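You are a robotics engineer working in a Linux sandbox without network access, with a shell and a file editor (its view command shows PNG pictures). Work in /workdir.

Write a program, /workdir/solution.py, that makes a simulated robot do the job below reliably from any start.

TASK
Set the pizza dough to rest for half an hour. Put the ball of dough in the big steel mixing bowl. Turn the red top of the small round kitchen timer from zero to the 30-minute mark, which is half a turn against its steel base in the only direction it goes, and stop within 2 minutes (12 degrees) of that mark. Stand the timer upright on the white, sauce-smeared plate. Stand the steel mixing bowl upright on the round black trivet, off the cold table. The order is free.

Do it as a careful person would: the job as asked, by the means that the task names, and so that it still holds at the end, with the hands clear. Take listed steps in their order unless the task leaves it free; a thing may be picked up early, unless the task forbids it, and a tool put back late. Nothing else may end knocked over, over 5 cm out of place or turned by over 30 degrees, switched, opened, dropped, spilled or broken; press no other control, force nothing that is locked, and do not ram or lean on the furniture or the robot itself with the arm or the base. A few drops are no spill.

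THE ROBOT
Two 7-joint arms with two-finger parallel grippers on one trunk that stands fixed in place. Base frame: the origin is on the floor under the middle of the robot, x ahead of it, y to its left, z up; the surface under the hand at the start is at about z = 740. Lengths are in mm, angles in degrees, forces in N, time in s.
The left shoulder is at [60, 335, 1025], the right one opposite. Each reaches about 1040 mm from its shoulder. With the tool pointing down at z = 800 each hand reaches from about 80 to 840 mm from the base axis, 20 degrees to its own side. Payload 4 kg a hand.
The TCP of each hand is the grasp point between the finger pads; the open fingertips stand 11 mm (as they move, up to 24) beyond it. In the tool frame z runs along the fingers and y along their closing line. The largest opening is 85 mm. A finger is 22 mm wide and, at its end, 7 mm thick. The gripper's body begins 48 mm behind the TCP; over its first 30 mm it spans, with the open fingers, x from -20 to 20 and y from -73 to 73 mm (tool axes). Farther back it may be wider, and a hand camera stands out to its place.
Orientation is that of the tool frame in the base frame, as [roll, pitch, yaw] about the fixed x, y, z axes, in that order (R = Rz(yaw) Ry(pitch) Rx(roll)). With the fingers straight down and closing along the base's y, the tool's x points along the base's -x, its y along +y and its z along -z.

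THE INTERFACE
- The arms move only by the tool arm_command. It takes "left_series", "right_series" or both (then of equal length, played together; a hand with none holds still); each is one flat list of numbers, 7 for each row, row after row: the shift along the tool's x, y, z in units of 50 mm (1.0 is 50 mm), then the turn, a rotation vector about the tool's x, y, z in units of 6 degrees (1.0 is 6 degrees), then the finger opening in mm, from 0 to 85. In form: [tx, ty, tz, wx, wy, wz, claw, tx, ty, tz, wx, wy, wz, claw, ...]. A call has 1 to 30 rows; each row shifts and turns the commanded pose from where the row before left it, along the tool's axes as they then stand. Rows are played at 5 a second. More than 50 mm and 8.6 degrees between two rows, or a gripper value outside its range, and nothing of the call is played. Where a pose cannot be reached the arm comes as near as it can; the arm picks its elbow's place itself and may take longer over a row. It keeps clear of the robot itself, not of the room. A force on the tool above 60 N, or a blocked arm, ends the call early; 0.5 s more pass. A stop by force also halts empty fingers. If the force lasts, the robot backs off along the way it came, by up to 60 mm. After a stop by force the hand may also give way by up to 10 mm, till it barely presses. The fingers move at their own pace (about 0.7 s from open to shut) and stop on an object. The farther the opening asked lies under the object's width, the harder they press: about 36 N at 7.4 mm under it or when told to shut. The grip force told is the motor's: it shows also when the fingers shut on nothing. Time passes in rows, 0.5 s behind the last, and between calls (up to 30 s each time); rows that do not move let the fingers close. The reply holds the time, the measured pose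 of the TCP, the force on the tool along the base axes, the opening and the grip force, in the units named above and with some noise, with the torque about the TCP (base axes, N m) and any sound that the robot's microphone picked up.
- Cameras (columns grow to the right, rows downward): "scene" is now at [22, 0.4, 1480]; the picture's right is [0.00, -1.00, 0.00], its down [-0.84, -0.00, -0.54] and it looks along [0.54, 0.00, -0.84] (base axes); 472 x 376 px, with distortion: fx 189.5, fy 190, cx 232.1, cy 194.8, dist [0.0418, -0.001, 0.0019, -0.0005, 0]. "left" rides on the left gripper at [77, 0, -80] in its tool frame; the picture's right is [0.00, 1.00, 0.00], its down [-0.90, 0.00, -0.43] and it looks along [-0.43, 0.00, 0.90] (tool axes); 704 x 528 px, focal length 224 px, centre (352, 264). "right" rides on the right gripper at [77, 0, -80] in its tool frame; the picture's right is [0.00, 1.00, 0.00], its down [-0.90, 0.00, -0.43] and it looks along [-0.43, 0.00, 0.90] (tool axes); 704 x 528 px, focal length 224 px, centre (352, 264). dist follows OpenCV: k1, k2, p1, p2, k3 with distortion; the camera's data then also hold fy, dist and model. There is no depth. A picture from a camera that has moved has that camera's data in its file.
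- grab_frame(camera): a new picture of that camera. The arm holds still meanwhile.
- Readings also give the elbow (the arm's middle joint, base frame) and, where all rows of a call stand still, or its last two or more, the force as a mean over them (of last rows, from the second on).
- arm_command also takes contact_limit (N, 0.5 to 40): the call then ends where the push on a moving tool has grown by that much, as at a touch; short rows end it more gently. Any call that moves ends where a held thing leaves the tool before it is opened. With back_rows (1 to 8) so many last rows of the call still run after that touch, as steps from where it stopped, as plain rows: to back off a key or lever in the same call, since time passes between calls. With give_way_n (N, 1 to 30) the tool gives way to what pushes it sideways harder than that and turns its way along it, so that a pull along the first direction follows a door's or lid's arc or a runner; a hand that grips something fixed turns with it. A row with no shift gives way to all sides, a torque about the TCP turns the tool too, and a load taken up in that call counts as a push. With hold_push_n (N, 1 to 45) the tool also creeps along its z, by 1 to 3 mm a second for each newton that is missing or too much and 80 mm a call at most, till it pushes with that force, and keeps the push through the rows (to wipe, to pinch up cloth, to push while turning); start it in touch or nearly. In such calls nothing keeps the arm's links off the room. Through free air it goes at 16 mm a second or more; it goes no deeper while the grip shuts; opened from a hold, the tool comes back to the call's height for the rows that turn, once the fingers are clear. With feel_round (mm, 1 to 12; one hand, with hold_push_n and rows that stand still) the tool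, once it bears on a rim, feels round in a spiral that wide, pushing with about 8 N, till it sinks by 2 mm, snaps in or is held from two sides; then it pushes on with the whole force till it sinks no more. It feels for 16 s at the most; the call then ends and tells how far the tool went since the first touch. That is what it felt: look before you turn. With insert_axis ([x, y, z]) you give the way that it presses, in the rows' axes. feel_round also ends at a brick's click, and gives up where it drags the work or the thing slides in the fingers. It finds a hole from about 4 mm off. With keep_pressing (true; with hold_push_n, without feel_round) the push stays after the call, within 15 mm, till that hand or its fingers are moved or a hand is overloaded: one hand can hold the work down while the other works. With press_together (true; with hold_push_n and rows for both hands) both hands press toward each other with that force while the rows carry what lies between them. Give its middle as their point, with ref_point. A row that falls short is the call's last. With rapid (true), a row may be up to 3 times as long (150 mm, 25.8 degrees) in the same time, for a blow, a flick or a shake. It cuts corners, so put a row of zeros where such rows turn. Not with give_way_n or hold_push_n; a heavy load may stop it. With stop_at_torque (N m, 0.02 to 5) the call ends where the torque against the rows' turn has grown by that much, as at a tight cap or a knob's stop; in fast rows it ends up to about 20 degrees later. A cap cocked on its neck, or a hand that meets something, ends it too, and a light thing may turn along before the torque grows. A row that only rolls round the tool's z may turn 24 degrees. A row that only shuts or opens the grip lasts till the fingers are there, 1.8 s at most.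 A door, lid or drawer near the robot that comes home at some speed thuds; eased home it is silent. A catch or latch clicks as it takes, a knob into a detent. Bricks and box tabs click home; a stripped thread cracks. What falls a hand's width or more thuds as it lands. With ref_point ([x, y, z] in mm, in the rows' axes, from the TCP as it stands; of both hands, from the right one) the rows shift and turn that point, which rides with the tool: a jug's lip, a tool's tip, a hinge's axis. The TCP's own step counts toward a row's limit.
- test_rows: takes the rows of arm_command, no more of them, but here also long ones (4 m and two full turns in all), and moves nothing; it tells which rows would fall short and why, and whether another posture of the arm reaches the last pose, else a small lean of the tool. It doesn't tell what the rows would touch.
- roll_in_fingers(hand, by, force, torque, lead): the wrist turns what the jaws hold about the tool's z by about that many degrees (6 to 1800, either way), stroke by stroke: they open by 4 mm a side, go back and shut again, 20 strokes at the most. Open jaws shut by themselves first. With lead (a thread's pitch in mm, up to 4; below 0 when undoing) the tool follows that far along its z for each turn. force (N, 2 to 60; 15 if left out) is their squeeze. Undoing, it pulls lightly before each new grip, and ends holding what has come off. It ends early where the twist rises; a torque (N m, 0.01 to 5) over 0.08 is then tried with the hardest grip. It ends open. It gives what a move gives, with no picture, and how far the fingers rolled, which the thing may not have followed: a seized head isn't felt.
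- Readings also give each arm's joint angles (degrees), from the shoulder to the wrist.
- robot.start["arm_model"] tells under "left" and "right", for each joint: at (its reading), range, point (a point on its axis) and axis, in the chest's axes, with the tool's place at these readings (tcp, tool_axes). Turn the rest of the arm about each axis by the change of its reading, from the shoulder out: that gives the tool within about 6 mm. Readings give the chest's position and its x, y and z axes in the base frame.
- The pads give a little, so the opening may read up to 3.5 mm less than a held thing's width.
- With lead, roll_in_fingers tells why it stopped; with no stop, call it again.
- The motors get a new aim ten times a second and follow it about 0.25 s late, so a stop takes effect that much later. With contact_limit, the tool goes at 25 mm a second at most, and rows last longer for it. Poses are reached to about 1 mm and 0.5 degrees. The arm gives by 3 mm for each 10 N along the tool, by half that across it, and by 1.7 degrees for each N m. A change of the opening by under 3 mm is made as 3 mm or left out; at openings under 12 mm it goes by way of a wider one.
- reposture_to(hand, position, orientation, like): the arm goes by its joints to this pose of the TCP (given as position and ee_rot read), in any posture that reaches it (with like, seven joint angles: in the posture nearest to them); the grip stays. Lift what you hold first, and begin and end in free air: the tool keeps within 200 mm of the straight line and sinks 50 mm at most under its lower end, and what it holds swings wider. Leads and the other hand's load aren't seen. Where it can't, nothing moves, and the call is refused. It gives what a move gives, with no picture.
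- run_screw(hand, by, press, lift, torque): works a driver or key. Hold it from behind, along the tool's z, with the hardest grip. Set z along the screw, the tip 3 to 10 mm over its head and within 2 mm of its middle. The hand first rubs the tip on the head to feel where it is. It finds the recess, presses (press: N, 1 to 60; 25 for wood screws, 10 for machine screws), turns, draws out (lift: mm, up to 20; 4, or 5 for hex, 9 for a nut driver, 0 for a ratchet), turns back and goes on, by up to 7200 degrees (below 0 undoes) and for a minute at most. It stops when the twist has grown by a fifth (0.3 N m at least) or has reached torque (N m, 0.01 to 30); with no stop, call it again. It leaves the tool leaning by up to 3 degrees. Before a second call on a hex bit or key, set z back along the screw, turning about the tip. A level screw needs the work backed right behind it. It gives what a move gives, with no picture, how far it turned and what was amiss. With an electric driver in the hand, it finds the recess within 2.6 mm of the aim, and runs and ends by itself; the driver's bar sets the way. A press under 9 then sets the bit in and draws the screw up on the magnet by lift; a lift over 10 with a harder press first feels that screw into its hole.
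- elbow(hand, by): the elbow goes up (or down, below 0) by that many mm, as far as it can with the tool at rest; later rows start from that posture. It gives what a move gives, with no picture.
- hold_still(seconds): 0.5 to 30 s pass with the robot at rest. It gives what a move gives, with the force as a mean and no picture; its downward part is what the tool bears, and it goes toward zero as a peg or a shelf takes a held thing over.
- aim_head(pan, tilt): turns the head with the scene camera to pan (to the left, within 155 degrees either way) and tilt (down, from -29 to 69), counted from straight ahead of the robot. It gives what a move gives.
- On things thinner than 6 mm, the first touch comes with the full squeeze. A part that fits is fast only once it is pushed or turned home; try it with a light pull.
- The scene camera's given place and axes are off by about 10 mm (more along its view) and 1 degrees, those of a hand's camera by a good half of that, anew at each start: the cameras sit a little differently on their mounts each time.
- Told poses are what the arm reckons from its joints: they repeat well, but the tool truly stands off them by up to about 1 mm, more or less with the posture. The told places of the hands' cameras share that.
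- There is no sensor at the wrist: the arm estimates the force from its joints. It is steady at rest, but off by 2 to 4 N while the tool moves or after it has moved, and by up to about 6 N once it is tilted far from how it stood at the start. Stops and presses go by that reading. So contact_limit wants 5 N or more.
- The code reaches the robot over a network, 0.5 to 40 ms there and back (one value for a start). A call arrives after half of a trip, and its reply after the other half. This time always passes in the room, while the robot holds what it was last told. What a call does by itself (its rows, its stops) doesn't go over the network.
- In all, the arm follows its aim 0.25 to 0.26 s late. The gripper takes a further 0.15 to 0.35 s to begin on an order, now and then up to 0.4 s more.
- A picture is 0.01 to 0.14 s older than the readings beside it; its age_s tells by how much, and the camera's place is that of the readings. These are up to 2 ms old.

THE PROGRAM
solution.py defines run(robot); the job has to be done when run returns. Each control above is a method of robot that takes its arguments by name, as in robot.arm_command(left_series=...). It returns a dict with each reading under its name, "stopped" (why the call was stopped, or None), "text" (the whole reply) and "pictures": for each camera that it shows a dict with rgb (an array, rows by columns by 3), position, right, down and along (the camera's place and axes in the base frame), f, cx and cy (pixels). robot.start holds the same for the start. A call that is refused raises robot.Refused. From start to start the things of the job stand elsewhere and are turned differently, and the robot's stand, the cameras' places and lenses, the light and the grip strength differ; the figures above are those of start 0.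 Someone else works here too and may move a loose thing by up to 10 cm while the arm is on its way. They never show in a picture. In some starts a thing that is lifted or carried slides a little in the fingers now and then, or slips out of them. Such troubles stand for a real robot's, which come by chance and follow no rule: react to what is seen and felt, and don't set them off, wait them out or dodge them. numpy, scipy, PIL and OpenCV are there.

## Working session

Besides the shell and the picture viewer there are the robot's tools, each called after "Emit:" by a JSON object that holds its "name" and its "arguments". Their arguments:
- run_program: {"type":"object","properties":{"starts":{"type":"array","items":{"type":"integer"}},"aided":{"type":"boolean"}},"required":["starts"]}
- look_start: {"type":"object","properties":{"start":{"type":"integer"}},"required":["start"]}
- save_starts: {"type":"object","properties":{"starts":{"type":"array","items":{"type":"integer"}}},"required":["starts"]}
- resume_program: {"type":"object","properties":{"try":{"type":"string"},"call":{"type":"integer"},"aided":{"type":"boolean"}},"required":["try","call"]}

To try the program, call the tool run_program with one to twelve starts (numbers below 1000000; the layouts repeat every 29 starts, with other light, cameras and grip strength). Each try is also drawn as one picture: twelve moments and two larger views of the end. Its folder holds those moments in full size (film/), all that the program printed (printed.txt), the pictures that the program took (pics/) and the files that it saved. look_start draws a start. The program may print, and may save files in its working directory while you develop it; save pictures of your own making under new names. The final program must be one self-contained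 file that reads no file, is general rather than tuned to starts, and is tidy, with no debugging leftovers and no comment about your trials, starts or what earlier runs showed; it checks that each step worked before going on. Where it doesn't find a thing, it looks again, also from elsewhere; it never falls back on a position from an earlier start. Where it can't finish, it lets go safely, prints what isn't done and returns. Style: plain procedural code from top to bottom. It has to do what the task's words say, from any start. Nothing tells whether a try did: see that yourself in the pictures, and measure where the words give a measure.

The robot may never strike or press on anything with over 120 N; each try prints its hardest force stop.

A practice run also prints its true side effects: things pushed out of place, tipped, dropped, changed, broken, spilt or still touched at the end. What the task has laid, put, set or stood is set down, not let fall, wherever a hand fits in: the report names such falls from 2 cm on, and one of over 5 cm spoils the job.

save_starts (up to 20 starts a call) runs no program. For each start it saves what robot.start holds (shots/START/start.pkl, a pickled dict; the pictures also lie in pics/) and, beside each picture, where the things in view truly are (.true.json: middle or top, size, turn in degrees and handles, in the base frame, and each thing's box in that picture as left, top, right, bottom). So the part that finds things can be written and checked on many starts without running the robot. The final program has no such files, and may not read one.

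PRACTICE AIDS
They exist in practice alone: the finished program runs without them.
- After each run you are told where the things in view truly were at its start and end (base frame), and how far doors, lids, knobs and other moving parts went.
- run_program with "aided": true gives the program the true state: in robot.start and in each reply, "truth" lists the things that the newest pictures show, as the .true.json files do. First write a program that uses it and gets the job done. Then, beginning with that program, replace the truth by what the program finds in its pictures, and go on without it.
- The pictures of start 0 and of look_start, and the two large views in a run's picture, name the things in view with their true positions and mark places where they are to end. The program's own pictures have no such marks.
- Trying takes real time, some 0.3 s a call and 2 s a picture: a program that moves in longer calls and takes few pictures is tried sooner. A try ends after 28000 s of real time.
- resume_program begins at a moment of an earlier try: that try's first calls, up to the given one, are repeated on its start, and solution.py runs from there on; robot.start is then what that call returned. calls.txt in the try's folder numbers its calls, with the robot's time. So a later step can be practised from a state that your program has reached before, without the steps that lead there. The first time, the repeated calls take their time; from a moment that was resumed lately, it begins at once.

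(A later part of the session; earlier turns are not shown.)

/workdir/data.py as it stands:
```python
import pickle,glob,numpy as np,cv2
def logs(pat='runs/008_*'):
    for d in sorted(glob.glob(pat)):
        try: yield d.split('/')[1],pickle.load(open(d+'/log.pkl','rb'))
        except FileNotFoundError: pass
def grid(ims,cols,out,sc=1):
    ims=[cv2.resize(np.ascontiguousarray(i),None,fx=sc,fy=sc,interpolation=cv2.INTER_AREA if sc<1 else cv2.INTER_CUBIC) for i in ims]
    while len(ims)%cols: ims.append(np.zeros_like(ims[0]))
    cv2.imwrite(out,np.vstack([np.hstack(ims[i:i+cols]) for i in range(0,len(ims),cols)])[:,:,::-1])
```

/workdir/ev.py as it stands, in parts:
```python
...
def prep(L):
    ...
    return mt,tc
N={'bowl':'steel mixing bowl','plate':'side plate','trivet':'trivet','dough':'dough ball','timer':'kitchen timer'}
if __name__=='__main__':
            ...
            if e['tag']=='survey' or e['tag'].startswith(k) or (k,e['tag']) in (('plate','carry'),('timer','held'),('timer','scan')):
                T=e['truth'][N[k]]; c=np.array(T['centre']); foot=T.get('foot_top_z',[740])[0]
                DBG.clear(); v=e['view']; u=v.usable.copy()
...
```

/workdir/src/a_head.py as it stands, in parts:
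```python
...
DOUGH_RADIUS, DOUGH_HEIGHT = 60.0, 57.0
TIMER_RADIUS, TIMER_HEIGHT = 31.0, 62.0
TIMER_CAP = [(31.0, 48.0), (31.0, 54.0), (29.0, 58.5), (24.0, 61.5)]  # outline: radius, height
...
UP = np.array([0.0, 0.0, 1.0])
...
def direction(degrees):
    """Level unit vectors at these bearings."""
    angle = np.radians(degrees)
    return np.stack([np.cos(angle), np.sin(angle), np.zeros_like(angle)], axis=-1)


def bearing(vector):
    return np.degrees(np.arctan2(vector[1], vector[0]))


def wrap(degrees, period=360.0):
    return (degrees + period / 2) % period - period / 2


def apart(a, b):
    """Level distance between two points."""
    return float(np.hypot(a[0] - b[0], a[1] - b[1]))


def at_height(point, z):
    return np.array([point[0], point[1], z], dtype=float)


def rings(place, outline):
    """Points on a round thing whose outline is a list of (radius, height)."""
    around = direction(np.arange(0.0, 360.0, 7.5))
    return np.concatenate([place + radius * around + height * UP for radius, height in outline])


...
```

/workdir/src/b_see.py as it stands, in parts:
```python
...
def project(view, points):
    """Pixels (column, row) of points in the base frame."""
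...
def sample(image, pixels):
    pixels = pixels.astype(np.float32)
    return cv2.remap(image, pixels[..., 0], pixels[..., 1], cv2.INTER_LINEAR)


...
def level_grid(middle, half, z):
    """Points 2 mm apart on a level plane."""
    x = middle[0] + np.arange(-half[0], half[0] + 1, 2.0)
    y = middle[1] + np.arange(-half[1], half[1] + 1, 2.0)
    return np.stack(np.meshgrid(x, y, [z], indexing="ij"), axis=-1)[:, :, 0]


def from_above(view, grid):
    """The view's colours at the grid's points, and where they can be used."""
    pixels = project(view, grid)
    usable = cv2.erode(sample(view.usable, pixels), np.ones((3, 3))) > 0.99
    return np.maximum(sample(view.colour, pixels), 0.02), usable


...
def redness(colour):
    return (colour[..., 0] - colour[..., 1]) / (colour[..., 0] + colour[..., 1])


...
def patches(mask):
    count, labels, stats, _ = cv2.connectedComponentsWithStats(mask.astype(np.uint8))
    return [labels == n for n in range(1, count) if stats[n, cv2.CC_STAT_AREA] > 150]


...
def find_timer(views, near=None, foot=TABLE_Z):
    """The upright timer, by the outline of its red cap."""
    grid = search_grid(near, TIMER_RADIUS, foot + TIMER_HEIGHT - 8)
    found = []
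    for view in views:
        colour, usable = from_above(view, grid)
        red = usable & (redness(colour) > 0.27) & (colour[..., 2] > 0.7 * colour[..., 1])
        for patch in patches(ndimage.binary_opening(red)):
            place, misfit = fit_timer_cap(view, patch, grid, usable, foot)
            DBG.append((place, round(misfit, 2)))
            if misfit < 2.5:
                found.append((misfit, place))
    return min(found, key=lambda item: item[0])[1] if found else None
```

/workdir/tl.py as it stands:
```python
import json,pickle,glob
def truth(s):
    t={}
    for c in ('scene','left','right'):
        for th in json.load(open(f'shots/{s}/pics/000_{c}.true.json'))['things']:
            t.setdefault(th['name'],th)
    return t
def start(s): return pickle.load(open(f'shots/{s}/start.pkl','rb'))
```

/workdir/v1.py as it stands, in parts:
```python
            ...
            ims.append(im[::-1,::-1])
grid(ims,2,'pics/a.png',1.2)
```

```bash
cd /workdir && cat > v2.py <<'E'
from ev import *
D=[]
ways = direction(np.arange(0.0, 360.0, 10.0)).T
for n,L in logs():
    if n.endswith('12'): continue
    mt,tc=prep(L)
    for e in L:
        if e['tag'] in('survey','timer','timer2','survey2','scan','plate') and e['cam']!='scene':
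            T=e['truth']['kitchen timer']; c=np.array(T['centre']); foot=T['foot_top_z'][0]
            g=level_grid(c,(70,70),foot+54); col,u=from_above(e['view'],g)
            red = u & (redness(col) > 0.27) & (col[..., 2] > 0.7 * col[..., 1])
            ps=patches(ndimage.binary_opening(red))
            if not ps: continue
            p=max(ps,key=lambda x:x.sum())
            reach=g[p]@ways; free=ndimage.binary_erosion(u,iterations=2)[p][reach.argmax(0)]
            if free.mean()<0.4: continue
            D.append((e['view'].position,c,foot,reach.max(0),free,n[-2:]+e['tag']+e['cam'][0]))
print(len(D),T,e['truth']['dial'])
def res(q,d,m):
    pos,c,foot,reach,free,_=d
    cap=[(q[0],q[1]),(q[2],q[3]),(q[4],q[5])]
    rays=rings(at_height(m,foot),cap)-pos
    sh=pos+rays*(foot+54-pos[2])/rays[:,2:]
    return ((sh@ways).max(0)-reach)[free]
def allres(q):
    out=[]
    for d in D:
        r=res(q,d,d[1]); A=ways[:2].T[d[4]]
        s=np.linalg.lstsq(A,r,rcond=None)[0]
        out.append(np.r_[r-A@s,0.5*s])
    return out
f=least_squares(lambda q:np.concatenate(allres(q)),[31,48,29,58,24,61.5],loss='soft_l1',f_scale=0.7)
print(f.x)
for d,r in zip(D,allres(f.x)):
    if 'scan' not in d[5]: print(d[5],round(np.abs(r[:-2]).mean(),2),2*r[-2:],end=' | ')
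E
python v2.py
```

```text
87 {'name': 'kitchen timer', 'centre': [516.0, -208.0, 763.0], 'size': [62.0, 62.0, 34.0], 'yaw': -99.0, 'tilt': 0, 'foot_top_z': [746.0, 781.0]} {'name': 'dial', 'centre': [516.0, -208.0, 794.0], 'moves': 'turns', 'axis': [0.0, 0.0, -1.0], 'pivot': [516.0, -208.0, 786.0], 'now': 139.8, 'shut_open': [0.0, 355.0]}
[29.1 50.4 23.5 54.2 27.6 56.7]
t1surveyl 0.77 [-1.2 -0.5] | t1surveyr 0.65 [-0.6 -0. ] | t1plater 0.4 [-0.3  0.7] | t1timerr 0.47 [ 0.3 -0. ] | t1timerr 0.56 [ 0.2 -0.4] | t1timer2r 0.41 [0.2 1.1] | t1survey2r 0.42 [0.3 0. ] | 16surveyl 1.14 [ 1.6 -7.1] | 16surveyr 0.49 [-0.4  0.3] | 16plater 0.77 [0.3 1.3] | 16timerr 0.38 [ 0.2 -0.3] | 16timerr 0.46 [ 0.  -0.4] | 16timer2r 0.36 [-0.7  2.2] | 16survey2r 0.46 [-0.9  0.3] | 24surveyl 0.34 [-2.   1.7] | 24surveyr 0.74 [-0.3  2.1] | 24timerr 0.35 [-0.3 -0.2] | 24timerr 0.41 [ 0.3 -0.4] | 24timer2r 0.41 [0.3 1. ] | 24survey2r 0.41 [-0.9  0.6] | 27surveyr 0.26 [-2.3 -3. ] | 27timerr 0.68 [-0.5 -1.4] | 27timerr 0.72 [-0.8 -1.4] | 27timer2r 0.46 [-0.8 -0.4] | 27survey2r 0.52 [-1.5 -2.5] | t5surveyl 0.39 [-4.5  3.9] | t5surveyr 0.73 [-6.5 -2.3] | t5timerr 0.41 [-3.2 -0.1] | t5timerr 1.9 [ -2.1 -13.3] | t5timer2r 0.45 [-2.9  1.8] | t5survey2r 0.48 [-6.6 -1.9] | t7surveyl 0.29 [-1.7  1.8] | t7surveyr 0.41 [-1.4 -1.8] | t7plater 1.13 [0.2 3.1] | t7timerr 0.47 [-1.  -2.4] | t7timerr 0.63 [-0.9 -0.8] | t7timer2r 0.27 [-1.7  0. ] | t7survey2r 0.47 [-1.7  0.4] | t9surveyl 0.51 [-1.1 -3.9] | t9surveyr 0.41 [-3.  -1.6] | t9plater 1.53 [-1.4  3.9] | t9timerr 0.67 [-2.7 -1.2] | t9timerr 0.67 [-2.  -0.5] | t9timer2r 0.81 [-2.8  1.2] | t9survey2r 0.73 [-2.2 -0.8] | 
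```

```bash
cd /workdir && sed -i 's/^TIMER_CAP = .*/TIMER_CAP = [(29.1, 50.4), (27.6, 56.7)]  # outline: radius, height/; s/TIMER_RADIUS, TIMER_HEIGHT = 31.0, 62.0/TIMER_RADIUS, TIMER_HEIGHT = 31.0, 57.0/' src/a_head.py && sed -i 's/foot + TIMER_HEIGHT - 8/foot + TIMER_HEIGHT - 3/' src/b_see.py && cat > v3.py <<'E'
from ev import *
ims=[];raw=[]
for n,L in logs():
    if n[-2:] not in ('t1','27','t9'): continue
    mt,tc=prep(L)
    for e in L:
        if e['tag'] in('scan',):
            T=e['truth']['kitchen timer']; c=np.array(T['centre']); foot=T['foot_top_z'][0]
            v=e['view']; p=find_timer([v],c,foot)
            az=np.arange(-180,180,0.5)+T['yaw']; z=np.arange(60,15,-0.5)
            pts=p+31*direction(az)[None]+z[:,None,None]*UP
            px=project(v,pts); col=sample(v.colour,px)*(0.4+0.6*sample(v.usable,px))[...,None]
            facing=np.abs(wrap(az-bearing(v.position-p)))<65
            im=np.clip(col*facing[None,:,None]*190,0,255).astype(np.uint8)
            cv2.putText(im,str(e['truth']['dial']['now']),(3,13),0,0.45,(0,255,255),1)
            ims.append(im); raw.append(e['pic']['rgb'][180:420,200:500])
grid(ims,2,'pics/a.png',1.1); grid(raw[:6]+raw[12:],4,'pics/b.png',1.3)
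E
python v3.py
```

```text
(no output)
```

View /workdir/pics/a.png

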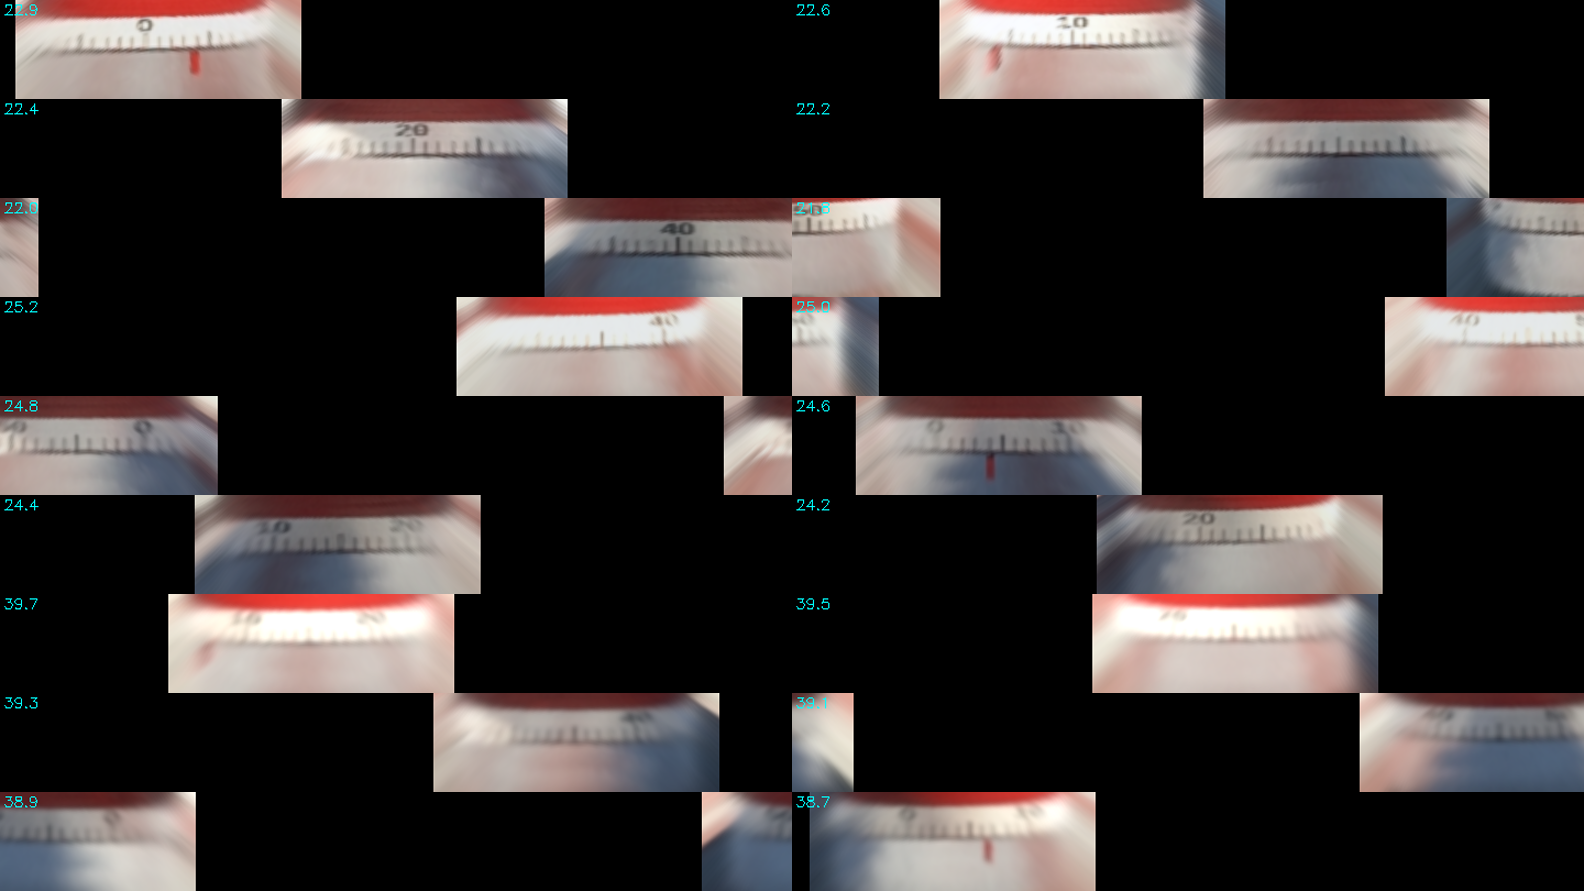

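View /workdir/pics/b.png

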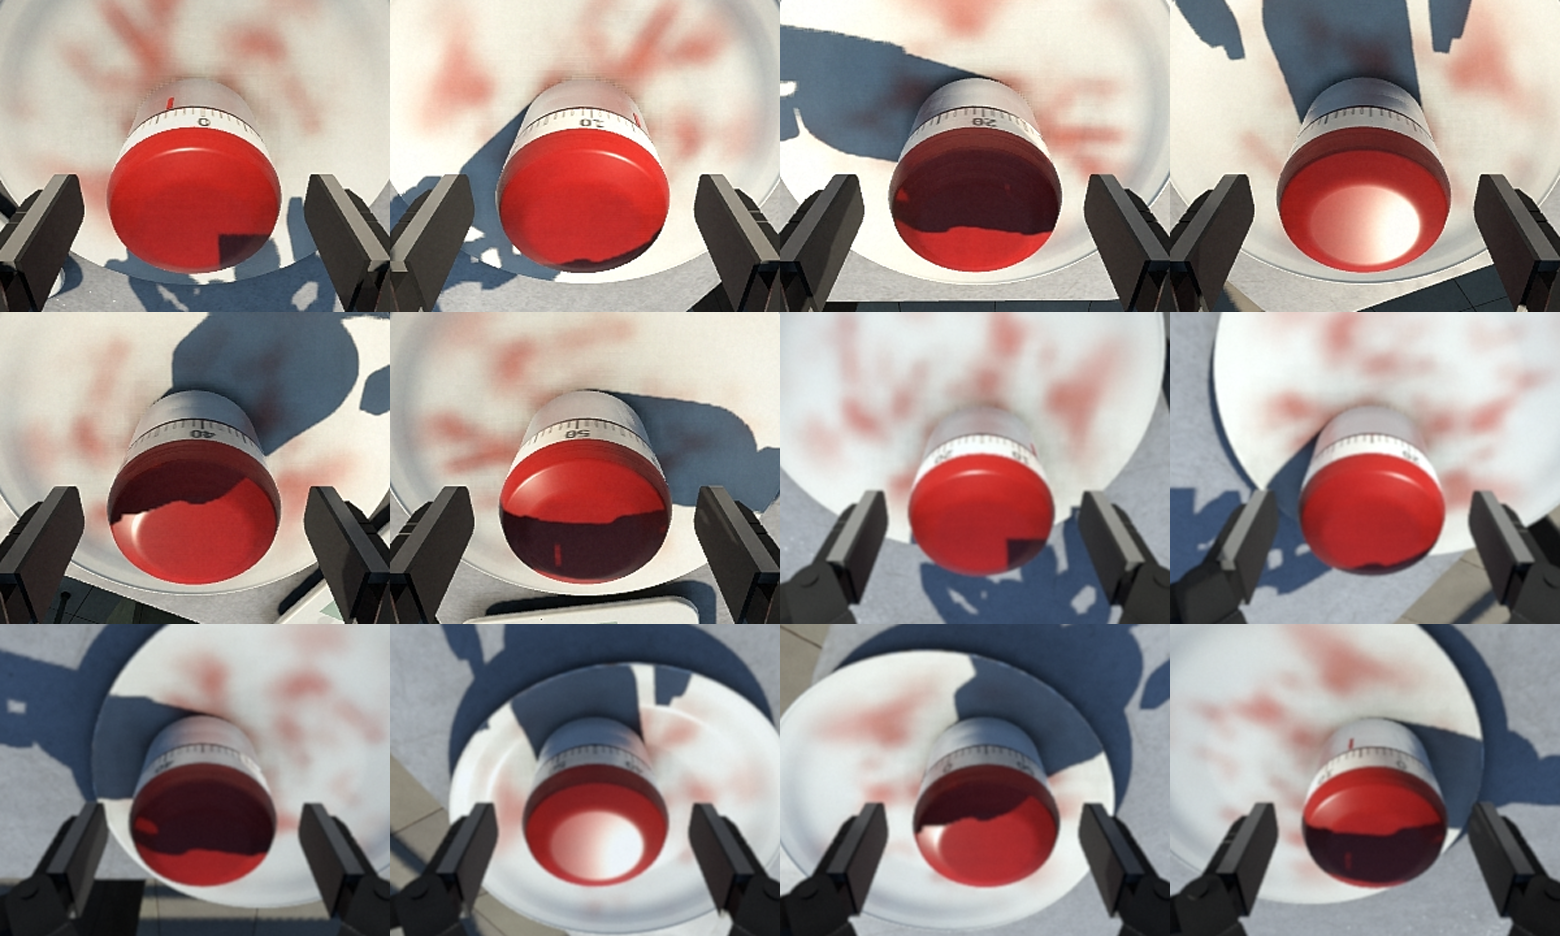

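```bash
cd /workdir && cat >> src/b_see.py <<'E'


# ---------------------------------------------------------------- reading the timer

def unroll_timer(view, place):
    """For each degree round the timer: the ink of numerals, the red of the pointer, how well it is seen."""
    around = np.arange(360)
    wall = place + TIMER_RADIUS * direction(around) + np.arange(60.0, 15.0, -0.5)[:, None, None] * UP
    colour = np.maximum(sample(view.colour, project(view, wall)), 0.02)
    cap_edge = ndimage.median_filter((redness(colour[:30]) > 0.15).sum(axis=0), 9, mode="wrap")
    below_cap = colour[cap_edge + np.arange(56)[:, None], around]
    grey = np.log(below_cap[5:15, :, 1:]).mean(axis=(0, 2))
    red = redness(below_cap[36:50]).mean(axis=0)
    ink = ndimage.grey_closing(grey, 23, mode="wrap") - grey
    pointer = red - ndimage.grey_opening(red, 11, mode="wrap")
    aside = np.abs(wrap(around - bearing(view.position - place)))
    return np.tanh(ink / 0.08), pointer, np.clip((50 - aside) / 25, 0, 1)
E
cat > v3.py <<'E'
from ev import *
import matplotlib; matplotlib.use('Agg'); import matplotlib.pyplot as plt
fig,ax=plt.subplots(7,1,figsize=(14,12)); k=0
for n,L in logs():
    if n.endswith('12'): continue
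    mt,tc=prep(L); R=[]
    for e in L:
        if e['tag'] in('scan',):
            T=e['truth']['kitchen timer']; c=np.array(T['centre']); foot=T['foot_top_z'][0]; now=e['truth']['dial']['now']
            v=e['view']; p=find_timer([v],c,foot); print(None if p is None else (p-c)[:2],end='')
            if p is not None: R.append(unroll_timer(v,p))
    R=np.array(R); w=R[:,2]; ink=(R[:,0]*w).sum(0)/(w.sum(0)+.05); pt=(R[:,1]*w).sum(0)/(w.sum(0)+.05)
    P=ndimage.uniform_filter1d(pt,5,mode='wrap').argmax()
    sm=ndimage.gaussian_filter1d(ink,5,mode='wrap')
    rd=np.arange(360); sc=sum(wt*sm[(P-rd+a)%360] for a,wt in ((0,1),(60,1),(120,1),(180,-1.5),(240,1),(300,1)))
    b=sc.argmax()
    print(n,P,(T['yaw']-90)%360,'read',b,now,np.round(sc[(b+np.arange(0,360,60))%360],2).tolist())
    ax[k].plot(ink); ax[k].plot(pt*4); ax[k].plot(sm); k+=1
plt.tight_layout(); plt.savefig('pics/a.png',dpi=80)
E
python v3.py
```

```text
Traceback (most recent call last):
  File "/workdir/v3.py", line 2, in <module>
    import matplotlib; matplotlib.use('Agg'); import matplotlib.pyplot as plt
    ^^^^^^^^^^^^^^^^^
ModuleNotFoundError: No module named 'matplotlib'
```

```bash
cd /workdir && sed -i '/matplotlib/d; /plt\./d; /ax\[k\]/d' v3.py && sed -i "s/    print(n,P,/    print(n,round(pt[P],2),round(np.roll(pt,-P)[12:-12].max(),2),P,/" v3.py && python v3.py
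```

```text
[-1.1 -2.3][ 0.2 -2.2][-1.  -0.4][-0.9 -0.1][-1.2 -0.5][-5.3 -0. ]008_start1 0.27 0.01 256 257.0 read 22 21.8 [3.53, 1.62, 1.86, 2.37, 2.06, 1.6]
[-1.4 -2.6][ 0.1 -2.1][ 0.1 -0.2][-0.5  0.5][-0.9  0.4][-3.9 -0. ]008_start16 0.19 0.01 29 30.0 read 22 21.3 [3.69, 2.01, 1.64, 2.15, 1.74, 1.7]
[-2.1 -1.9][-0.3 -1.9][-0.6 -0.5][-1.2 -0.2][-1.8  0.1][-2.9 -0. ]008_start24 0.3 0.01 117 117.0 read 53 52.0 [3.55, 1.9, 2.18, 1.98, 1.51, 1.66]
[ 0.2 -0.4][ 1.2 -0.9][0.7 0.6][1.1 1. ][0.2 0.7][-1.3  0.9]008_start27 0.41 0.02 51 51.0 read 26 24.2 [3.52, 1.65, 1.79, 2.2, 1.51, 1.77]
[ 0.8 -1.1][ 2.2 -1.9][ 1.9 -0.2][1.5 0.4][1.1 0.3][-0.6 -0. ]008_start5 0.24 0.02 40 39.0 read 1 0.6 [3.82, 1.81, 1.99, 2.35, 1.71, 1.74]
[ 1.  -1.2][ 2.3 -1. ][1.9 0.4][1.8 0.5][0.7 0.9][-1.   0.5]008_start7 0.16 0.01 155 155.0 read 51 50.8 [3.87, 1.98, 2.05, 2.14, 1.88, 1.91]
[ 0.7 -1.3][ 2.3 -1.5][3.3 0.3][1.9 2. ][0.7 2.4][-1.5  1.2]008_start9 0.15 0.01 188 189.0 read 38 38.7 [3.44, 1.78, 1.96, 1.96, 2.16, 1.77]
```

```bash
cd /workdir && cat > v4.py <<'E'
from ev import *
import tl
def seg(p,a,b):
    t=np.clip(np.dot(p-a,b-a)/np.dot(b-a,b-a),0,1); return np.linalg.norm(p-a-t*(b-a))
print('s  timer plate bowl dough trivet | pl-tv pl-bowl bowl-dough tim-dough tim-bowl  plate-path tim-plate')
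for s in range(29):
    T=tl.truth(s); c={k:np.array(T[n]['centre'][:2]) for k,n in N.items()}
    print(s,*[c[k].astype(int) for k in ('timer','plate','bowl','dough','trivet')],'|',*[int(apart(c[a],c[b])) for a,b in (('plate','trivet'),('plate','bowl'),('bowl','dough'),('timer','dough'),('timer','bowl'))],int(seg(c['plate'],c['bowl'],c['trivet'])),int(apart(c['timer'],c['plate'])))
for k,v in tl.truth(24).items(): print(k,v.get('centre'),v.get('size'),v.get('foot_top_z'))
st=tl.start(0); print([k for k in st]); print(st['text'][-900:])
E
python v4.py; grep -h "allow" -r runs/*/printed.txt | head -3; head -c 1500 runs/009_start16/calls.txt
```

```text
s  timer plate bowl dough trivet | pl-tv pl-bowl bowl-dough tim-dough tim-bowl  plate-path tim-plate
0 [460  31] [ 513 -408] [690 276] [820 -50] [ 828 -212] | 371 706 350 369 336 371 442
1 [607 -45] [ 561 -339] [681 279] [820   0] [ 842 -161] | 332 629 311 217 332 332 297
2 [511  20] [ 507 -257] [715 293] [820   0] [ 800 -180] | 302 588 311 309 340 302 277
3 [575 -33] [ 554 -289] [735 273] [870   0] [ 850 -180] | 315 590 304 296 345 315 256
4 [655 -14] [ 539 -248] [745 279] [820 -50] [ 848 -210] | 311 565 337 168 306 310 261
5 [594 -18] [ 440 -364] [719 242] [770 -50] [ 750 -230] | 337 667 296 178 288 337 378
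6 [591 -40] [ 566 -295] [729 226] [870 -50] [ 850 -230] | 291 545 309 279 299 291 256
7 [463 103] [ 497 -208] [768 270] [820   0] [ 789 -174] | 293 549 274 371 347 293 312
8 [592 -42] [ 450 -245] [666 198] [770 -50] [ 750 -230] | 300 492 268 178 251 297 247
9 [521  29] [ 508 -254] [748 209] [820 -50] [ 800 -230] | 292 521 268 309 289 292 283
10 [532 -33] [ 512 -293] [742 232] [820   0] [ 800 -180] | 309 573 244 289 338 309 260
11 [518  49] [ 509 -249] [742 231] [820   0] [ 800 -180] | 299 533 243 305 288 299 298
12 [513 212] [620  25] [764 311] [870  50] [ 850 -130] | 277 320 281 392 269 196 215
13 [670 -20] [ 539 -246] [765 276] [820   0] [ 826 -158] | 300 568 281 151 310 300 261
14 [665  28] [ 499 -247] [699 273] [820  50] [ 800 -130] | 322 557 253 156 247 322 321
15 [584  74] [ 531 -211] [695 302] [820  50] [ 857 -107] | 342 538 281 237 253 341 289
16 [ 597 -128] [ 531 -330] [737 281] [820   0] [ 800 -180] | 307 644 293 257 432 307 212
17 [482   6] [ 446 -265] [680 275] [770   0] [ 774 -165] | 342 588 289 288 334 342 273
18 [700  11] [ 578 -296] [754 211] [870   0] [ 850 -180] | 295 536 240 170 207 295 330
19 [658 -27] [ 580 -299] [772 242] [870 -50] [ 850 -230] | 278 574 308 213 292 278 282
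20 [543   3] [ 546 -390] [711 273] [820 -50] [ 800 -230] | 300 683 340 282 318 300 393
21 [578  13] [ 497 -338] [635 284] [770 -50] [ 750 -230] | 275 637 360 202 276 275 360
22 [514  60] [ 513 -356] [715 251] [820   0] [ 800 -180] | 336 639 272 311 277 336 416
23 [430  25] [ 478 -303] [689 234] [770   0] [ 750 -180] | 298 576 247 340 332 298 331
24 [510 113] [ 470 -268] [747 199] [770   0] [ 750 -180] | 293 542 200 283 252 293 383
25 [622  34] [ 504 -224] [675 331] [820   0] [ 800 -180] | 299 580 361 200 301 297 283
26 [566  47] [ 580 -232] [793 287] [870 -50] [ 808 -222] | 228 561 345 319 330 228 279
27 [416  45] [ 474 -361] [679 272] [770   0] [ 750 -180] | 330 665 286 356 347 330 410
28 [518 -24] [ 535 -195] [802 338] [820   0] [ 817 -162] | 283 596 338 302 460 283 171
dough ball [770.0, 0.0, 765.0] None None
steel mixing bowl [747.0, 199.0, 802.0] [260.0, 256.0, 125.0] [740.0, 865.0]
dial [510.0, 113.0, 788.0] None None
kitchen timer [510.0, 113.0, 757.0] [62.0, 62.0, 34.0] [740.0, 774.0]
side plate [470.0, -268.0, 750.0] [200.0, 197.0, 20.0] [740.0, 760.0]
trivet [750.0, -180.0, 749.0] [180.0, 180.0, 18.0] [740.0, 758.0]
['stopped', 'text', 'clock', 'left_position', 'left_ee_rot', 'left_ft_force', 'left_wrist_torque', 'left_finger_gap', 'left_grasp_force', 'left_joint angles', 'left_elbow', 'right_position', 'right_ee_rot', 'right_ft_force', 'right_wrist_torque', 'right_finger_gap', 'right_grasp_force', 'right_joint angles', 'right_elbow', 'chest position', 'chest axes', 'head pan, tilt', 'pictures', 'arm_model']
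clock: 0.0
left_position: [404.1, 219.2, 1151.7]
left_ee_rot: [-180.0, 0.0, 180.0]
left_ft_force: [0.0, 0.0, 0.0]
left_wrist_torque: [0.0, 0.0, 0.0]
left_finger_gap: 85.1
left_grasp_force: 0.1
left_joint angles: [-2.5, 7.7, -23.9, 79.5, 3.1, 93.4, 159.0]
left_elbow: [114.0, 337.9, 1442.0]
right_position: [414.0, -200.5, 1109.7]
right_ee_rot: [-180.0, 0.0, -180.0]
right_ft_force: [0.0, 0.0, 0.0]
right_wrist_torque: [0.0, 0.0, 0.0]
right_finger_gap: 85.1
right_grasp_force: 0.0
right_joint angles: [-30.9, 22.1, -74.3, 83.8, 21.2, 89.9, 137.7]
right_elbow: [186.3, -417.1, 1416.9]
chest position: [-0.1, 0.1, 1024.7]
chest axes: [[1.0, 0.0, 0.0], [0.0, 1.0, 0.0], [0.0, 0.0, 1.0]]
head pan, tilt: [0.3, 57.2]
left joints allow a turn about the tool's z of: [10.0, -360.0]
right joints allow a turn about the tool's z of: [350.0, -80.0]
dict_keys(['stopped', 'text', 'clock', 'left_position', 'left_ee_rot', 'left_ft_force', 'left_wrist_torque', 'left_finger_gap', 'left_grasp_force', 'left_joint angles', 'left_elbow', 'right_position', 'right_ee_rot', 'right_ft_force', 'right_wrist_torque', 'right_finger_gap', 'right_grasp_force', 'right_joint angles', 'right_elbow', "left joints allow a turn about the tool's z of", "right joints allow a turn about the tool's z of", 'chest position', 'chest axes', 'head pan, tilt', 'truth', 'pictures']) dict_keys([])
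1 7.4 s reposture_to
2 15.6 s reposture_to
3 17.5 s arm_command
4 21.0 s hold_still
5 21.0 s grab_frame
6 22.5 s arm_command
7 23.6 s arm_command
8 25.6 s arm_command
9 27.1 s arm_command
10 29.3 s arm_command
11 31.0 s arm_command
12 31.9 s arm_command
13 33.6 s arm_command
14 34.7 s arm_command
15 36.5 s arm_command
16 38.0 s arm_command
17 40.2 s arm_command
18 41.7 s arm_command
19 42.6 s arm_command
20 44.3 s arm_command
21 45.4 s arm_command
22 46.5 s arm_command
23 48.0 s arm_command
24 50.1 s arm_command
25 51.7 s arm_command
26 52.6 s arm_command
27 54.5 s arm_command
28 55.6 s arm_command
29 57.4 s arm_command
30 58.9 s arm_command
31 60.7 s arm_command
32 62.2 s arm_command
33 63.1 s arm_command
34 64.9 s arm_command
35 66.0 s arm_command
36 67.8 s arm_command
37 69.3 s arm_command
38 71.1 s arm_command
39 72.6 s arm_command
40 73.5 s arm_command
41 75.4 s arm_command
42 76.5 s arm_command
43 78.5 s arm_command
44 80.0 s arm_command
45 82.2 s arm_command
46 84.4 s arm_command
47 85.5 s arm_command
48 87.2 s arm_command
49 88.3 s arm_command
50 90.2 s arm_command
51 91.7 s arm_command
52 93.4 s arm_command
53 95.6 s arm_command
54 96.5 s arm_command
```

```bash
cd /workdir && grep -v '^ *$' runs/009_start16/printed.txt | tail -14 | cut -c1-420; grep -n "move right" runs/008_start1/printed.txt | sed -n 15,22p | cut -c1-260; python - <<'E'
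import tl,numpy as np
a=np.array([[*tl.start(s)['left_position'],*tl.start(s)['right_position'],tl.start(s)['left_joint angles'][6],tl.start(s)['right_joint angles'][6],*tl.start(s)['chest position']] for s in range(40)])
print(a.min(0),a.max(0))
E
grep -v '^ *$' runs/005_start0/printed.txt | cut -c1-250 | tail -40
```

```text
grip right 0 t 78.5 at [621.0, -120.7, 798.2] F [0.9, 0.9, 0.8] T [-0.2, 0.1, 0.06] gap 61.6 44.1 stop None
grip right 0 t 80.0 at [623.7, -119.4, 798.0] F [-8.7, -2.7, 29.0] T [-0.3, -0.07, 0.01] gap 61.6 44.4 stop None
move right t 82.2 at [ 625.3 -118.7  797.5] err [ 4.3  2.3 -1.5] 0.8 F [-5.4, -1.0, 31.2] T [-0.83, 0.06, 0.01] gap 61.6 43.7 J [19.9, 53.1, -0.8, 69.9, 0.5, 56.3, 1.5]
grip right 85 t 84.4 at [626.2, -118.6, 797.5] F [0.1, 0.6, 0.5] T [-0.34, 0.05, -0.01] gap 85.3 0.1 stop None
RES z 798.2 gap 0 61.6 grip 44.1 f 30.9 speed 6 F [-5.4, -1.0, 31.2] dial of 48: 45.7 45.4 base -3.0 sank 0.7
move right t 85.5 at [ 621.2 -120.7  836.8] err [  0.2   0.3 -22.2] 0.3 F [0.1, -0.3, 0.5] T [-0.03, 0.06, -0.11] gap 85.3 0.0 J [19.9, 50.2, -0.8, 67.9, 0.6, 62.2, 1.4]
move right t 87.2 at [ 627.9 -119.3  834.5] err [ 0.9 -0.3 -0.5] 0.5 F [-0.2, 0.4, 0.7] T [-0.26, -0.1, -0.05] gap 85.3 0.1 J [14.3, 51.6, -12.5, 66.8, 11.0, 62.3, 43.0]
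move right t 88.3 at [ 627.1 -119.   797.6] err [ 0.1  0.  -1.4] 0.3 F [-1.1, 0.2, 1.5] T [-0.23, -0.07, 0.06] gap 85.3 0.1 J [14.5, 54.3, -12.0, 68.6, 11.5, 57.9, 42.3]
grip right 0 t 90.2 at [627.0, -118.8, 798.1] F [-0.9, -0.1, 1.0] T [-0.25, -0.06, 0.15] gap 61.9 44.2 stop None
grip right 0 t 91.7 at [628.9, -117.8, 798.0] F [-12.0, -4.7, 35.5] T [-0.35, 0.03, 0.06] gap 61.9 44.7 stop None
move right t 93.4 at [ 630.3 -117.   797.5] err [ 3.3  2.  -1.5] 1.2 F [-10.2, -4.0, 35.3] T [-0.13, 0.07, -0.04] gap 61.9 44.8 J [20.1, 53.5, -0.3, 68.9, 0.1, 56.5, 2.0]
grip right 85 t 95.6 at [630.2, -117.1, 797.6] F [1.2, 1.2, -0.3] T [-0.28, 0.28, -0.01] gap 85.3 0.0 stop None
RES z 798.1 gap 0 61.9 grip 44.2 f 37.6 speed 12 F [-10.2, -4.0, 35.3] dial of 48: 46.0 45.9 base -2.0 sank 0.6
move right t 96.5 at [ 626.7 -119.8  831.8] err [ -0.3  -0.8 -27.2] 0.5 F [0.6, 1.7, 0.0] T [-0.46, 0.25, 0.01] gap 85.3 0.2 J [19.8, 51.0, -0.5, 67.2, -0.1, 61.7, 1.7]
27:move right t 42.1 at [ 562.1 -338.4  802. ] err [ 0.1 -0.4  0. ] 0.2 F [0.6, 0.2, -1.1] T [0.01, 0.08, -0.11] gap 85.2 0.2 J [16.7, 44.6, 28.9, 94.0, -26.7, 48.6, -96.7]
28:move right t 44.3 at [ 561.8 -338.8  802.3] err [-0.2 -0.8  0.3] 0.4 F [0.8, -0.8, -0.5] T [0.26, 0.06, 0.13] gap 85.2 0.1 J [6.9, 42.6, 13.0, 93.5, -12.3, 45.6, -48.6]
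29:move right t 46.5 at [ 562.1 -338.   802.7] err [0.1 0.  0.7] 0.4 F [0.4, -0.9, 0.9] T [0.09, 0.05, 0.01] gap 85.2 0.1 J [-2.8, 42.4, -3.0, 93.2, 3.2, 44.7, -1.6]
30:move right t 48.9 at [ 561.9 -338.8  802.2] err [-0.1 -0.8  0.2] 0.5 F [0.4, -0.8, -0.2] T [0.09, -0.05, 0.05] gap 85.2 0.0 J [-12.6, 44.3, -19.0, 92.6, 18.5, 46.7, 45.9]
31:move right t 51.0 at [ 561.9 -338.5  802.5] err [-0.1 -0.5  0.5] 0.4 F [0.6, 0.1, -0.5] T [0.09, 0.12, 0.01] gap 85.2 0.1 J [-21.4, 47.7, -34.4, 92.6, 33.2, 50.2, 94.3]
32:move right t 53.0 at [ 561.9 -339.1  802.6] err [-0.1 -1.1  0.6] 0.3 F [0.6, 0.4, -0.6] T [0.02, 0.11, 0.13] gap 85.2 0.1 J [-27.9, 52.5, -47.3, 92.2, 44.9, 56.0, 135.6]
33:move right t 55.4 at [ 562.2 -338.6  802.6] err [ 0.2 -0.6  0.6] 0.3 F [-0.3, -0.4, -0.8] T [0.16, -0.16, 0.01] gap 85.2 0.0 J [-19.3, 46.7, -30.2, 92.2, 28.8, 49.4, 77.7]
36:move right t 65.5 at [ 564.3 -339.9  802. ] err [ 2.3 -1.9  0. ] 0.3 F [-0.9, -4.0, 17.4] T [0.43, 0.17, 0.03] gap 61.2 43.4 J [-14.5, 44.9, -22.0, 92.4, 21.6, 46.9, 53.5]
[ 3.3080e+02  1.1440e+02  1.0799e+03  3.4780e+02 -2.4710e+02  1.0766e+03
 -1.4750e+02  1.3290e+02 -2.0000e-01 -2.0000e-01  1.0246e+03] [ 4.9000e+02  3.9090e+02  1.1800e+03  4.8400e+02 -6.8200e+01  1.1838e+03
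  1.6240e+02  1.5300e+02  3.0000e-01  2.0000e-01  1.0250e+03]
dict_keys(['stopped', 'text', 'clock', 'left_position', 'left_ee_rot', 'left_ft_force', 'left_wrist_torque', 'left_finger_gap', 'left_grasp_force', 'left_joint angles', 'left_elbow', 'right_position', 'right_ee_rot', 'right_ft_force', 'right_wrist_to
move left t 47.3 at [822.1 -50.2 777.4] err [ -6.    3.6 -33.3] 2.1 F [-0.1, -1.8, -4.0] T [0.28, -0.04, -0.03] gap 41.6 7.5 J [23.9, 72.3, -8.5, 38.8, 10.9, 38.6, -3.6] stop None 
['clock: 47.3'] 259.0403015613556
still 48.3 [822.6, -50.3, 778.6] [-179.7, -30.8, -27.4] {'left_ft_force': [-0.6, -1.3, -3.4], 'left_mean force': [-0.34, -1.51, -3.85], 'left_wrist_torque': [0.27, -0.04, -0.03], 'left_finger_gap': 41.6, 'left_grasp_force': 7.3}
['clock: 48.3'] 263.880175113678
move left t 49.6 at [817.5 -48.  789.2] err [ -5.1   2.3 -19.4] 1.5 F [1.3, 0.6, -6.0] T [0.0, 0.03, -0.27] gap 41.2 5.0 J [23.2, 70.0, -9.1, 42.4, 10.6, 36.7, -3.6] stop None 
['clock: 49.6'] 270.6984062194824
still 52.1 [822.3, -50.1, 808.8] [179.4, -32.7, -26.9] {'left_ft_force': [1.3, 0.1, -5.4], 'left_mean force': [1.14, -0.06, -5.47], 'left_wrist_torque': [0.06, -0.01, -0.03], 'left_finger_gap': 40.7, 'left_grasp_force': 5.1}
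['clock: 52.1'] 281.8082196712494
{'name': 'dough ball', 'centre': [832.0, -57.0, 788.0], 'corners': [[898.0, -58.0, 778.0], [805.0, 3.0, 789.0], [762.0, -46.0, 798.0], [842.0, -121.0, 773.0]], 'top_z': 827.0}
still 56.7 [822.8, -50.2, 809.4] [179.7, -33.0, -27.1] {'left_ft_force': [1.3, -0.6, 0.0], 'left_mean force': [1.19, -0.07, -4.17], 'left_wrist_torque': [0.13, 0.03, 0.04], 'left_finger_gap': 41.2, 'left_grasp_force': 0.0}
['clock: 56.7'] 301.4259305000305
{'name': 'dough ball', 'centre': [829.0, -52.0, 763.0], 'corners': [[897.0, -56.0, 755.0], [817.0, 10.0, 752.0], [759.0, -49.0, 762.0], [841.0, -117.0, 752.0]], 'top_z': 800.0}
move left t 57.6 at [815.  -43.  829.2] err [  55.   -43.  -120.8] 0.3 F [1.8, 0.2, -1.3] T [-0.04, 0.02, -0.1] gap 41.2 0.1 J [22.7, 65.4, -9.1, 46.2, 10.6, 36.0, -3.7] stop stopped in row 1 (left hand): the held thing left the tool; the commanded p
['clock: 57.6', 'stopped in row 1 (left hand): the held thing left the tool; the commanded pose is now the measured one'] 304.75656247138977
{'name': 'dough ball', 'centre': [829.0, -52.0, 763.0], 'corners': [[898.0, -56.0, 755.0], [817.0, 11.0, 751.0], [758.0, -49.0, 762.0], [841.0, -117.0, 752.0]], 'top_z': 800.0}
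move left t 60.8 at [685.5 276.5 950.2] err [0.5 0.5 0.2] 0.4 F [2.0, 0.4, -0.1] T [0.08, -0.02, -0.07] gap 41.2 0.1 J [1.2, 37.2, -6.3, 73.9, 4.7, 53.8, -2.8] stop None 
['clock: 60.8'] 311.3139774799347
{'name': 'dough ball', 'centre': [829.0, -52.0, 763.0], 'corners': [[898.0, -56.0, 755.0], [817.0, 11.0, 751.0], [758.0, -49.0, 762.0], [841.0, -117.0, 752.0]], 'top_z': 799.0}
move left t 62.3 at [684.7 275.3 830.4] err [-0.3 -0.7  0.4] 0.3 F [0.7, 0.4, 2.6] T [0.09, 0.16, -0.05] gap 41.2 0.1 J [2.0, 45.4, -5.0, 82.4, 5.7, 37.4, -3.9] stop None 
['clock: 62.3'] 312.6091160774231
move left t 65.2 at [685.  276.5 769.1] err [ 0.   0.5 -0.9] 0.1 F [1.2, -0.7, 0.5] T [0.2, 0.17, 0.12] gap 41.2 0.1 J [2.3, 50.9, -4.2, 84.3, 6.1, 30.0, -4.3] stop None 
['clock: 65.2'] 315.2859616279602
{'name': 'dough ball', 'centre': [829.0, -52.0, 763.0], 'corners': [[898.0, -56.0, 755.0], [817.0, 11.0, 751.0], [758.0, -49.0, 762.0], [841.0, -117.0, 752.0]], 'top_z': 799.0}
grip left 80 t 66.6 at [685.0, 276.5, 769.1] F [1.0, -0.6, 0.5] T [0.2, 0.16, 0.12] gap 80.0 0.0 stop None
['clock: 66.6'] 316.4974584579468
move left t 68.5 at [658.9 275.7 950.8] err [-1.1 -0.3  0.8] 0.1 F [1.2, 0.4, 0.4] T [0.14, 0.12, -0.1] gap 80.0 0.0 J [1.6, 33.9, -5.8, 79.7, 4.4, 51.6, -3.1] stop None 
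['clock: 68.5'] 318.75559282302856
{'name': 'dough ball', 'centre': [829.0, -52.0, 763.0], 'corners': [[898.0, -56.0, 755.0], [817.0, 11.0, 751.0], [758.0, -49.0, 762.0], [841.0, -117.0, 752.0]], 'top_z': 799.0}
still 69.5 [659.1, 275.4, 950.2] [180.0, -14.9, -5.2] {'left_ft_force': [1.1, 0.6, 0.5], 'left_mean force': [1.11, 0.45, 0.45], 'left_wrist_torque': [0.12, 0.12, -0.1], 'left_finger_gap': 80.0, 'left_grasp_force': 0.0}
```

```bash
cd /workdir && cat runs/*/printed.txt | grep -o "'[^']*\(commanded\|reach\|meet\|stopped in\)[^']*'" | sed 's/[0-9.-]\+/N/g' | sort | uniq -c | sort -rn | cut -c1-330 | head -20; grep -v '^ *$' runs/007_start26/printed.txt | tail -32 | cut -c1-200
```

```text
     12 'right hand out of reach, approached as far as the arm can: row N (row N: joint N at its end (N is at the shoulder); short by N mm and N degrees)'
      4 'left hand out of reach, approached as far as the arm can: row N (row N: joint N, N at its end (N is at the shoulder); short by N mm and N degrees)'
      3 'right hand out of reach, approached as far as the arm can: row N (row N: the arm would meet the other arm; short by N mm and N degrees)'
      2 'stopped in row N (right hand): the held thing left the tool; the commanded pose is now the measured one'
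      1 'stopped in row N (left hand): the held thing left the tool; the commanded pose is now the measured one'
   T {'name': 'kitchen timer', 'centre': [584.0, -235.0, 763.0], 'yaw': -141.0, 'tilt': 0, 'foot_top_z': [746.0, 781.0]}
still 46.6 [584.2, -235.0, 799.7] [-179.4, -0.1, -79.8] {'right_ft_force': [-0.2, 0.9, 1.6], 'right_mean force': [-0.14, 0.86, 1.7], 'right_wrist_torque': [-0.1, -0.01, -0.02], 'right_finger_gap': 85.
move right t 47.3 at [ 579.3 -232.8  833.9] err [ -0.7   0.2 -13.1] 0.4 F [0.7, -0.2, 1.6] T [-0.03, 0.05, -0.05] gap 85.2 0.0 J [14.9, 41.8, 7.4, 86.8, -6.1, 51.6, -85.4]
move right t 50.0 at [ 520.5 -280.7  999.1] err [ 0.5 -0.7 -0.9] 0.3 F [-0.3, 0.9, 0.4] T [-0.14, -0.03, -0.1] gap 85.2 0.1 J [1.5, 9.0, -7.6, 111.8, 8.4, 35.0, -15.0]
move left t 53.7 at [793.6 408.  940. ] err [0.6 0.  0. ] 0.3 F [-5.4, 0.3, -0.6] T [-0.14, -0.52, 0.36] gap 60.4 0.0 J [-28.9, 46.5, -21.5, 77.1, -30.0, 27.1, 33.9]
move right t 53.7 at [795.8 162.7 939.6] err [ 2.8 -3.3 -0.4] 0.4 F [0.8, 1.8, 1.9] T [-0.19, 0.23, -0.03] gap 60.4 0.1 J [37.0, 60.5, 0.5, 42.6, 15.6, 34.0, -55.0]
   T {'name': 'steel mixing bowl', 'centre': [793.0, 287.0, 802.0], 'yaw': 64.0, 'tilt': 0, 'foot_top_z': [740.0, 865.0]}
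move left t 55.4 at [748.9 427.6 902.5] err [ 0.9 -0.5  0.8] 0.4 F [-4.1, 0.2, -1.8] T [-0.07, -0.71, 0.2] gap 60.4 0.2 J [-37.7, 47.4, -29.2, 87.2, -31.9, 19.6, 42.9]
move right t 55.4 at [750.2 144.5 900.8] err [ 2.2 -1.4 -0.9] 0.4 F [-0.7, 1.4, 0.8] T [-0.23, -0.15, -0.15] gap 60.4 0.1 J [40.6, 55.2, 5.8, 62.1, 17.2, 20.4, -61.5]
   T {'name': 'steel mixing bowl', 'centre': [793.0, 287.0, 802.0], 'yaw': 64.0, 'tilt': 0, 'foot_top_z': [740.0, 865.0]}
move left t 58.9 at [794.  407.3 851.8] err [ 1.  -0.7 -0.2] 0.4 F [-6.3, 1.2, -1.5] T [-0.17, -0.83, 0.35] gap 60.4 0.1 J [-31.9, 55.4, -27.2, 80.4, -31.1, 16.7, 42.1]
move right t 58.9 at [794.9 164.6 851.1] err [ 1.9 -1.4 -0.9] 0.4 F [-1.0, 2.2, 1.7] T [-0.27, -0.06, -0.3] gap 60.4 0.0 J [38.4, 65.9, 3.9, 47.5, 16.1, 23.9, -58.9]
   T {'name': 'steel mixing bowl', 'centre': [793.0, 287.0, 802.0], 'yaw': 64.0, 'tilt': 0, 'foot_top_z': [740.0, 865.0]}
move left t 60.6 at [794.4 411.8 852.3] err [1.4 3.8 0.3] 1.6 F [-2.0, 2.8, -2.5] T [0.43, -0.55, 0.62] gap 19.2 32.8 J [-31.0, 54.6, -25.9, 80.9, -31.1, 15.5, 41.1]
move right t 60.6 at [794.1 162.3 848.5] err [ 1.1 -3.7 -3.5] 1.3 F [-2.5, -1.0, 1.6] T [-0.86, 0.07, -0.12] gap 17.6 33.0 J [38.8, 66.1, 4.4, 47.0, 16.5, 25.2, -58.8]
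   T {'name': 'steel mixing bowl', 'centre': [794.0, 288.0, 803.0], 'yaw': 63.0, 'tilt': 1, 'foot_top_z': [737.0, 869.0]}
move left t 62.5 at [795.5 411.7 922.5] err [2.5 3.7 0.5] 1.8 F [-2.4, 2.0, -2.8] T [0.69, -0.66, 0.79] gap 19.2 32.1 J [-28.0, 47.4, -20.8, 78.3, -29.9, 23.7, 34.1]
move right t 62.5 at [795.  162.  917.2] err [ 2.  -4.  -4.8] 1.6 F [-1.0, -0.6, 0.0] T [-1.01, 0.26, -0.03] gap 17.6 32.7 J [38.0, 62.0, 2.3, 43.1, 15.6, 33.2, -55.4]
   T {'name': 'steel mixing bowl', 'centre': [795.0, 288.0, 873.0], 'yaw': 63.0, 'tilt': 1, 'foot_top_z': [806.0, 939.0]}
move left t 68.3 at [808.4 -97.8 917.9] err [ 0.4  3.2 -4.1] 2.2 F [-1.1, 1.6, -2.7] T [0.6, -0.27, 1.02] gap 18.4 32.6 J [43.6, 59.5, 30.0, 52.9, -30.2, 29.9, -25.5]
move right t 68.3 at [ 809.2 -347.1  916.9] err [ 1.2 -4.1 -5.1] 1.6 F [-4.3, -1.9, -1.4] T [-0.85, -0.37, 0.38] gap 18.0 32.5 J [-31.8, 53.3, -41.9, 78.2, 21.8, 19.0, -10.5]
   T {'name': 'steel mixing bowl', 'centre': [809.0, -222.0, 870.0], 'yaw': 63.0, 'tilt': 1, 'foot_top_z': [803.0, 938.0]}
   >> ["stopped in row 2 (left hand): the force on the tool changed by as much as was asked; the commanded pose now lies on the row's line, as far along as the tool got"]
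move left t 71.4 at [808.3 -98.  869.2] err [0.3 3.  7.2] 2.9 F [-3.9, -2.4, -1.0] T [0.47, -0.51, 0.83] gap 18.0 32.6 J [43.8, 62.9, 29.1, 54.5, -31.0, 25.1, -25.2]
move right t 71.4 at [ 809.  -347.2  867.7] err [ 1.  -4.2  5.7] 2.9 F [-3.9, 2.7, -0.7] T [-0.97, -0.19, -0.21] gap 17.2 33.2 J [-29.4, 56.0, -37.4, 80.5, 22.7, 12.7, -10.5]
   T {'name': 'steel mixing bowl', 'centre': [809.0, -222.0, 822.0], 'yaw': 63.0, 'tilt': 1, 'foot_top_z': [755.0, 888.0]}
move left t 72.8 at [ 808.5 -100.9  870.2] err [0.5 0.1 0.2] 1.0 F [-4.5, 2.0, -1.3] T [-0.33, -0.62, 0.09] gap 60.4 0.2 J [40.5, 61.2, 22.0, 57.9, -32.6, 19.4, -18.6]
move right t 72.8 at [ 808.6 -343.   870.6] err [0.6 0.  0.6] 1.6 F [-0.7, 0.1, 0.5] T [0.07, -0.08, 0.01] gap 60.0 0.2 J [-32.6, 58.2, -42.2, 79.7, 21.4, 14.2, -9.1]
   T {'name': 'steel mixing bowl', 'centre': [809.0, -220.0, 820.0], 'yaw': 63.0, 'tilt': 0, 'foot_top_z': [758.0, 883.0]}
move left t 73.8 at [763.3 -79.7 919.2] err [ 0.3  1.2 -0.5] 1.1 F [-2.0, 0.8, -3.7] T [-0.2, -0.52, 0.17] gap 60.4 0.1 J [42.3, 51.0, 20.8, 70.7, -31.6, 16.6, -16.4]
move right t 73.8 at [ 763.3 -364.7  919.9] err [ 0.3 -1.6  0.2] 1.6 F [-0.2, 0.4, 2.3] T [-0.24, 0.1, -0.06] gap 60.0 0.0 J [-40.1, 51.3, -46.8, 87.0, 19.8, 16.0, -8.0]
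   T {'name': 'steel mixing bowl', 'centre': [809.0, -220.0, 820.0], 'yaw': 63.0, 'tilt': 0, 'foot_top_z': [758.0, 883.0]}
```

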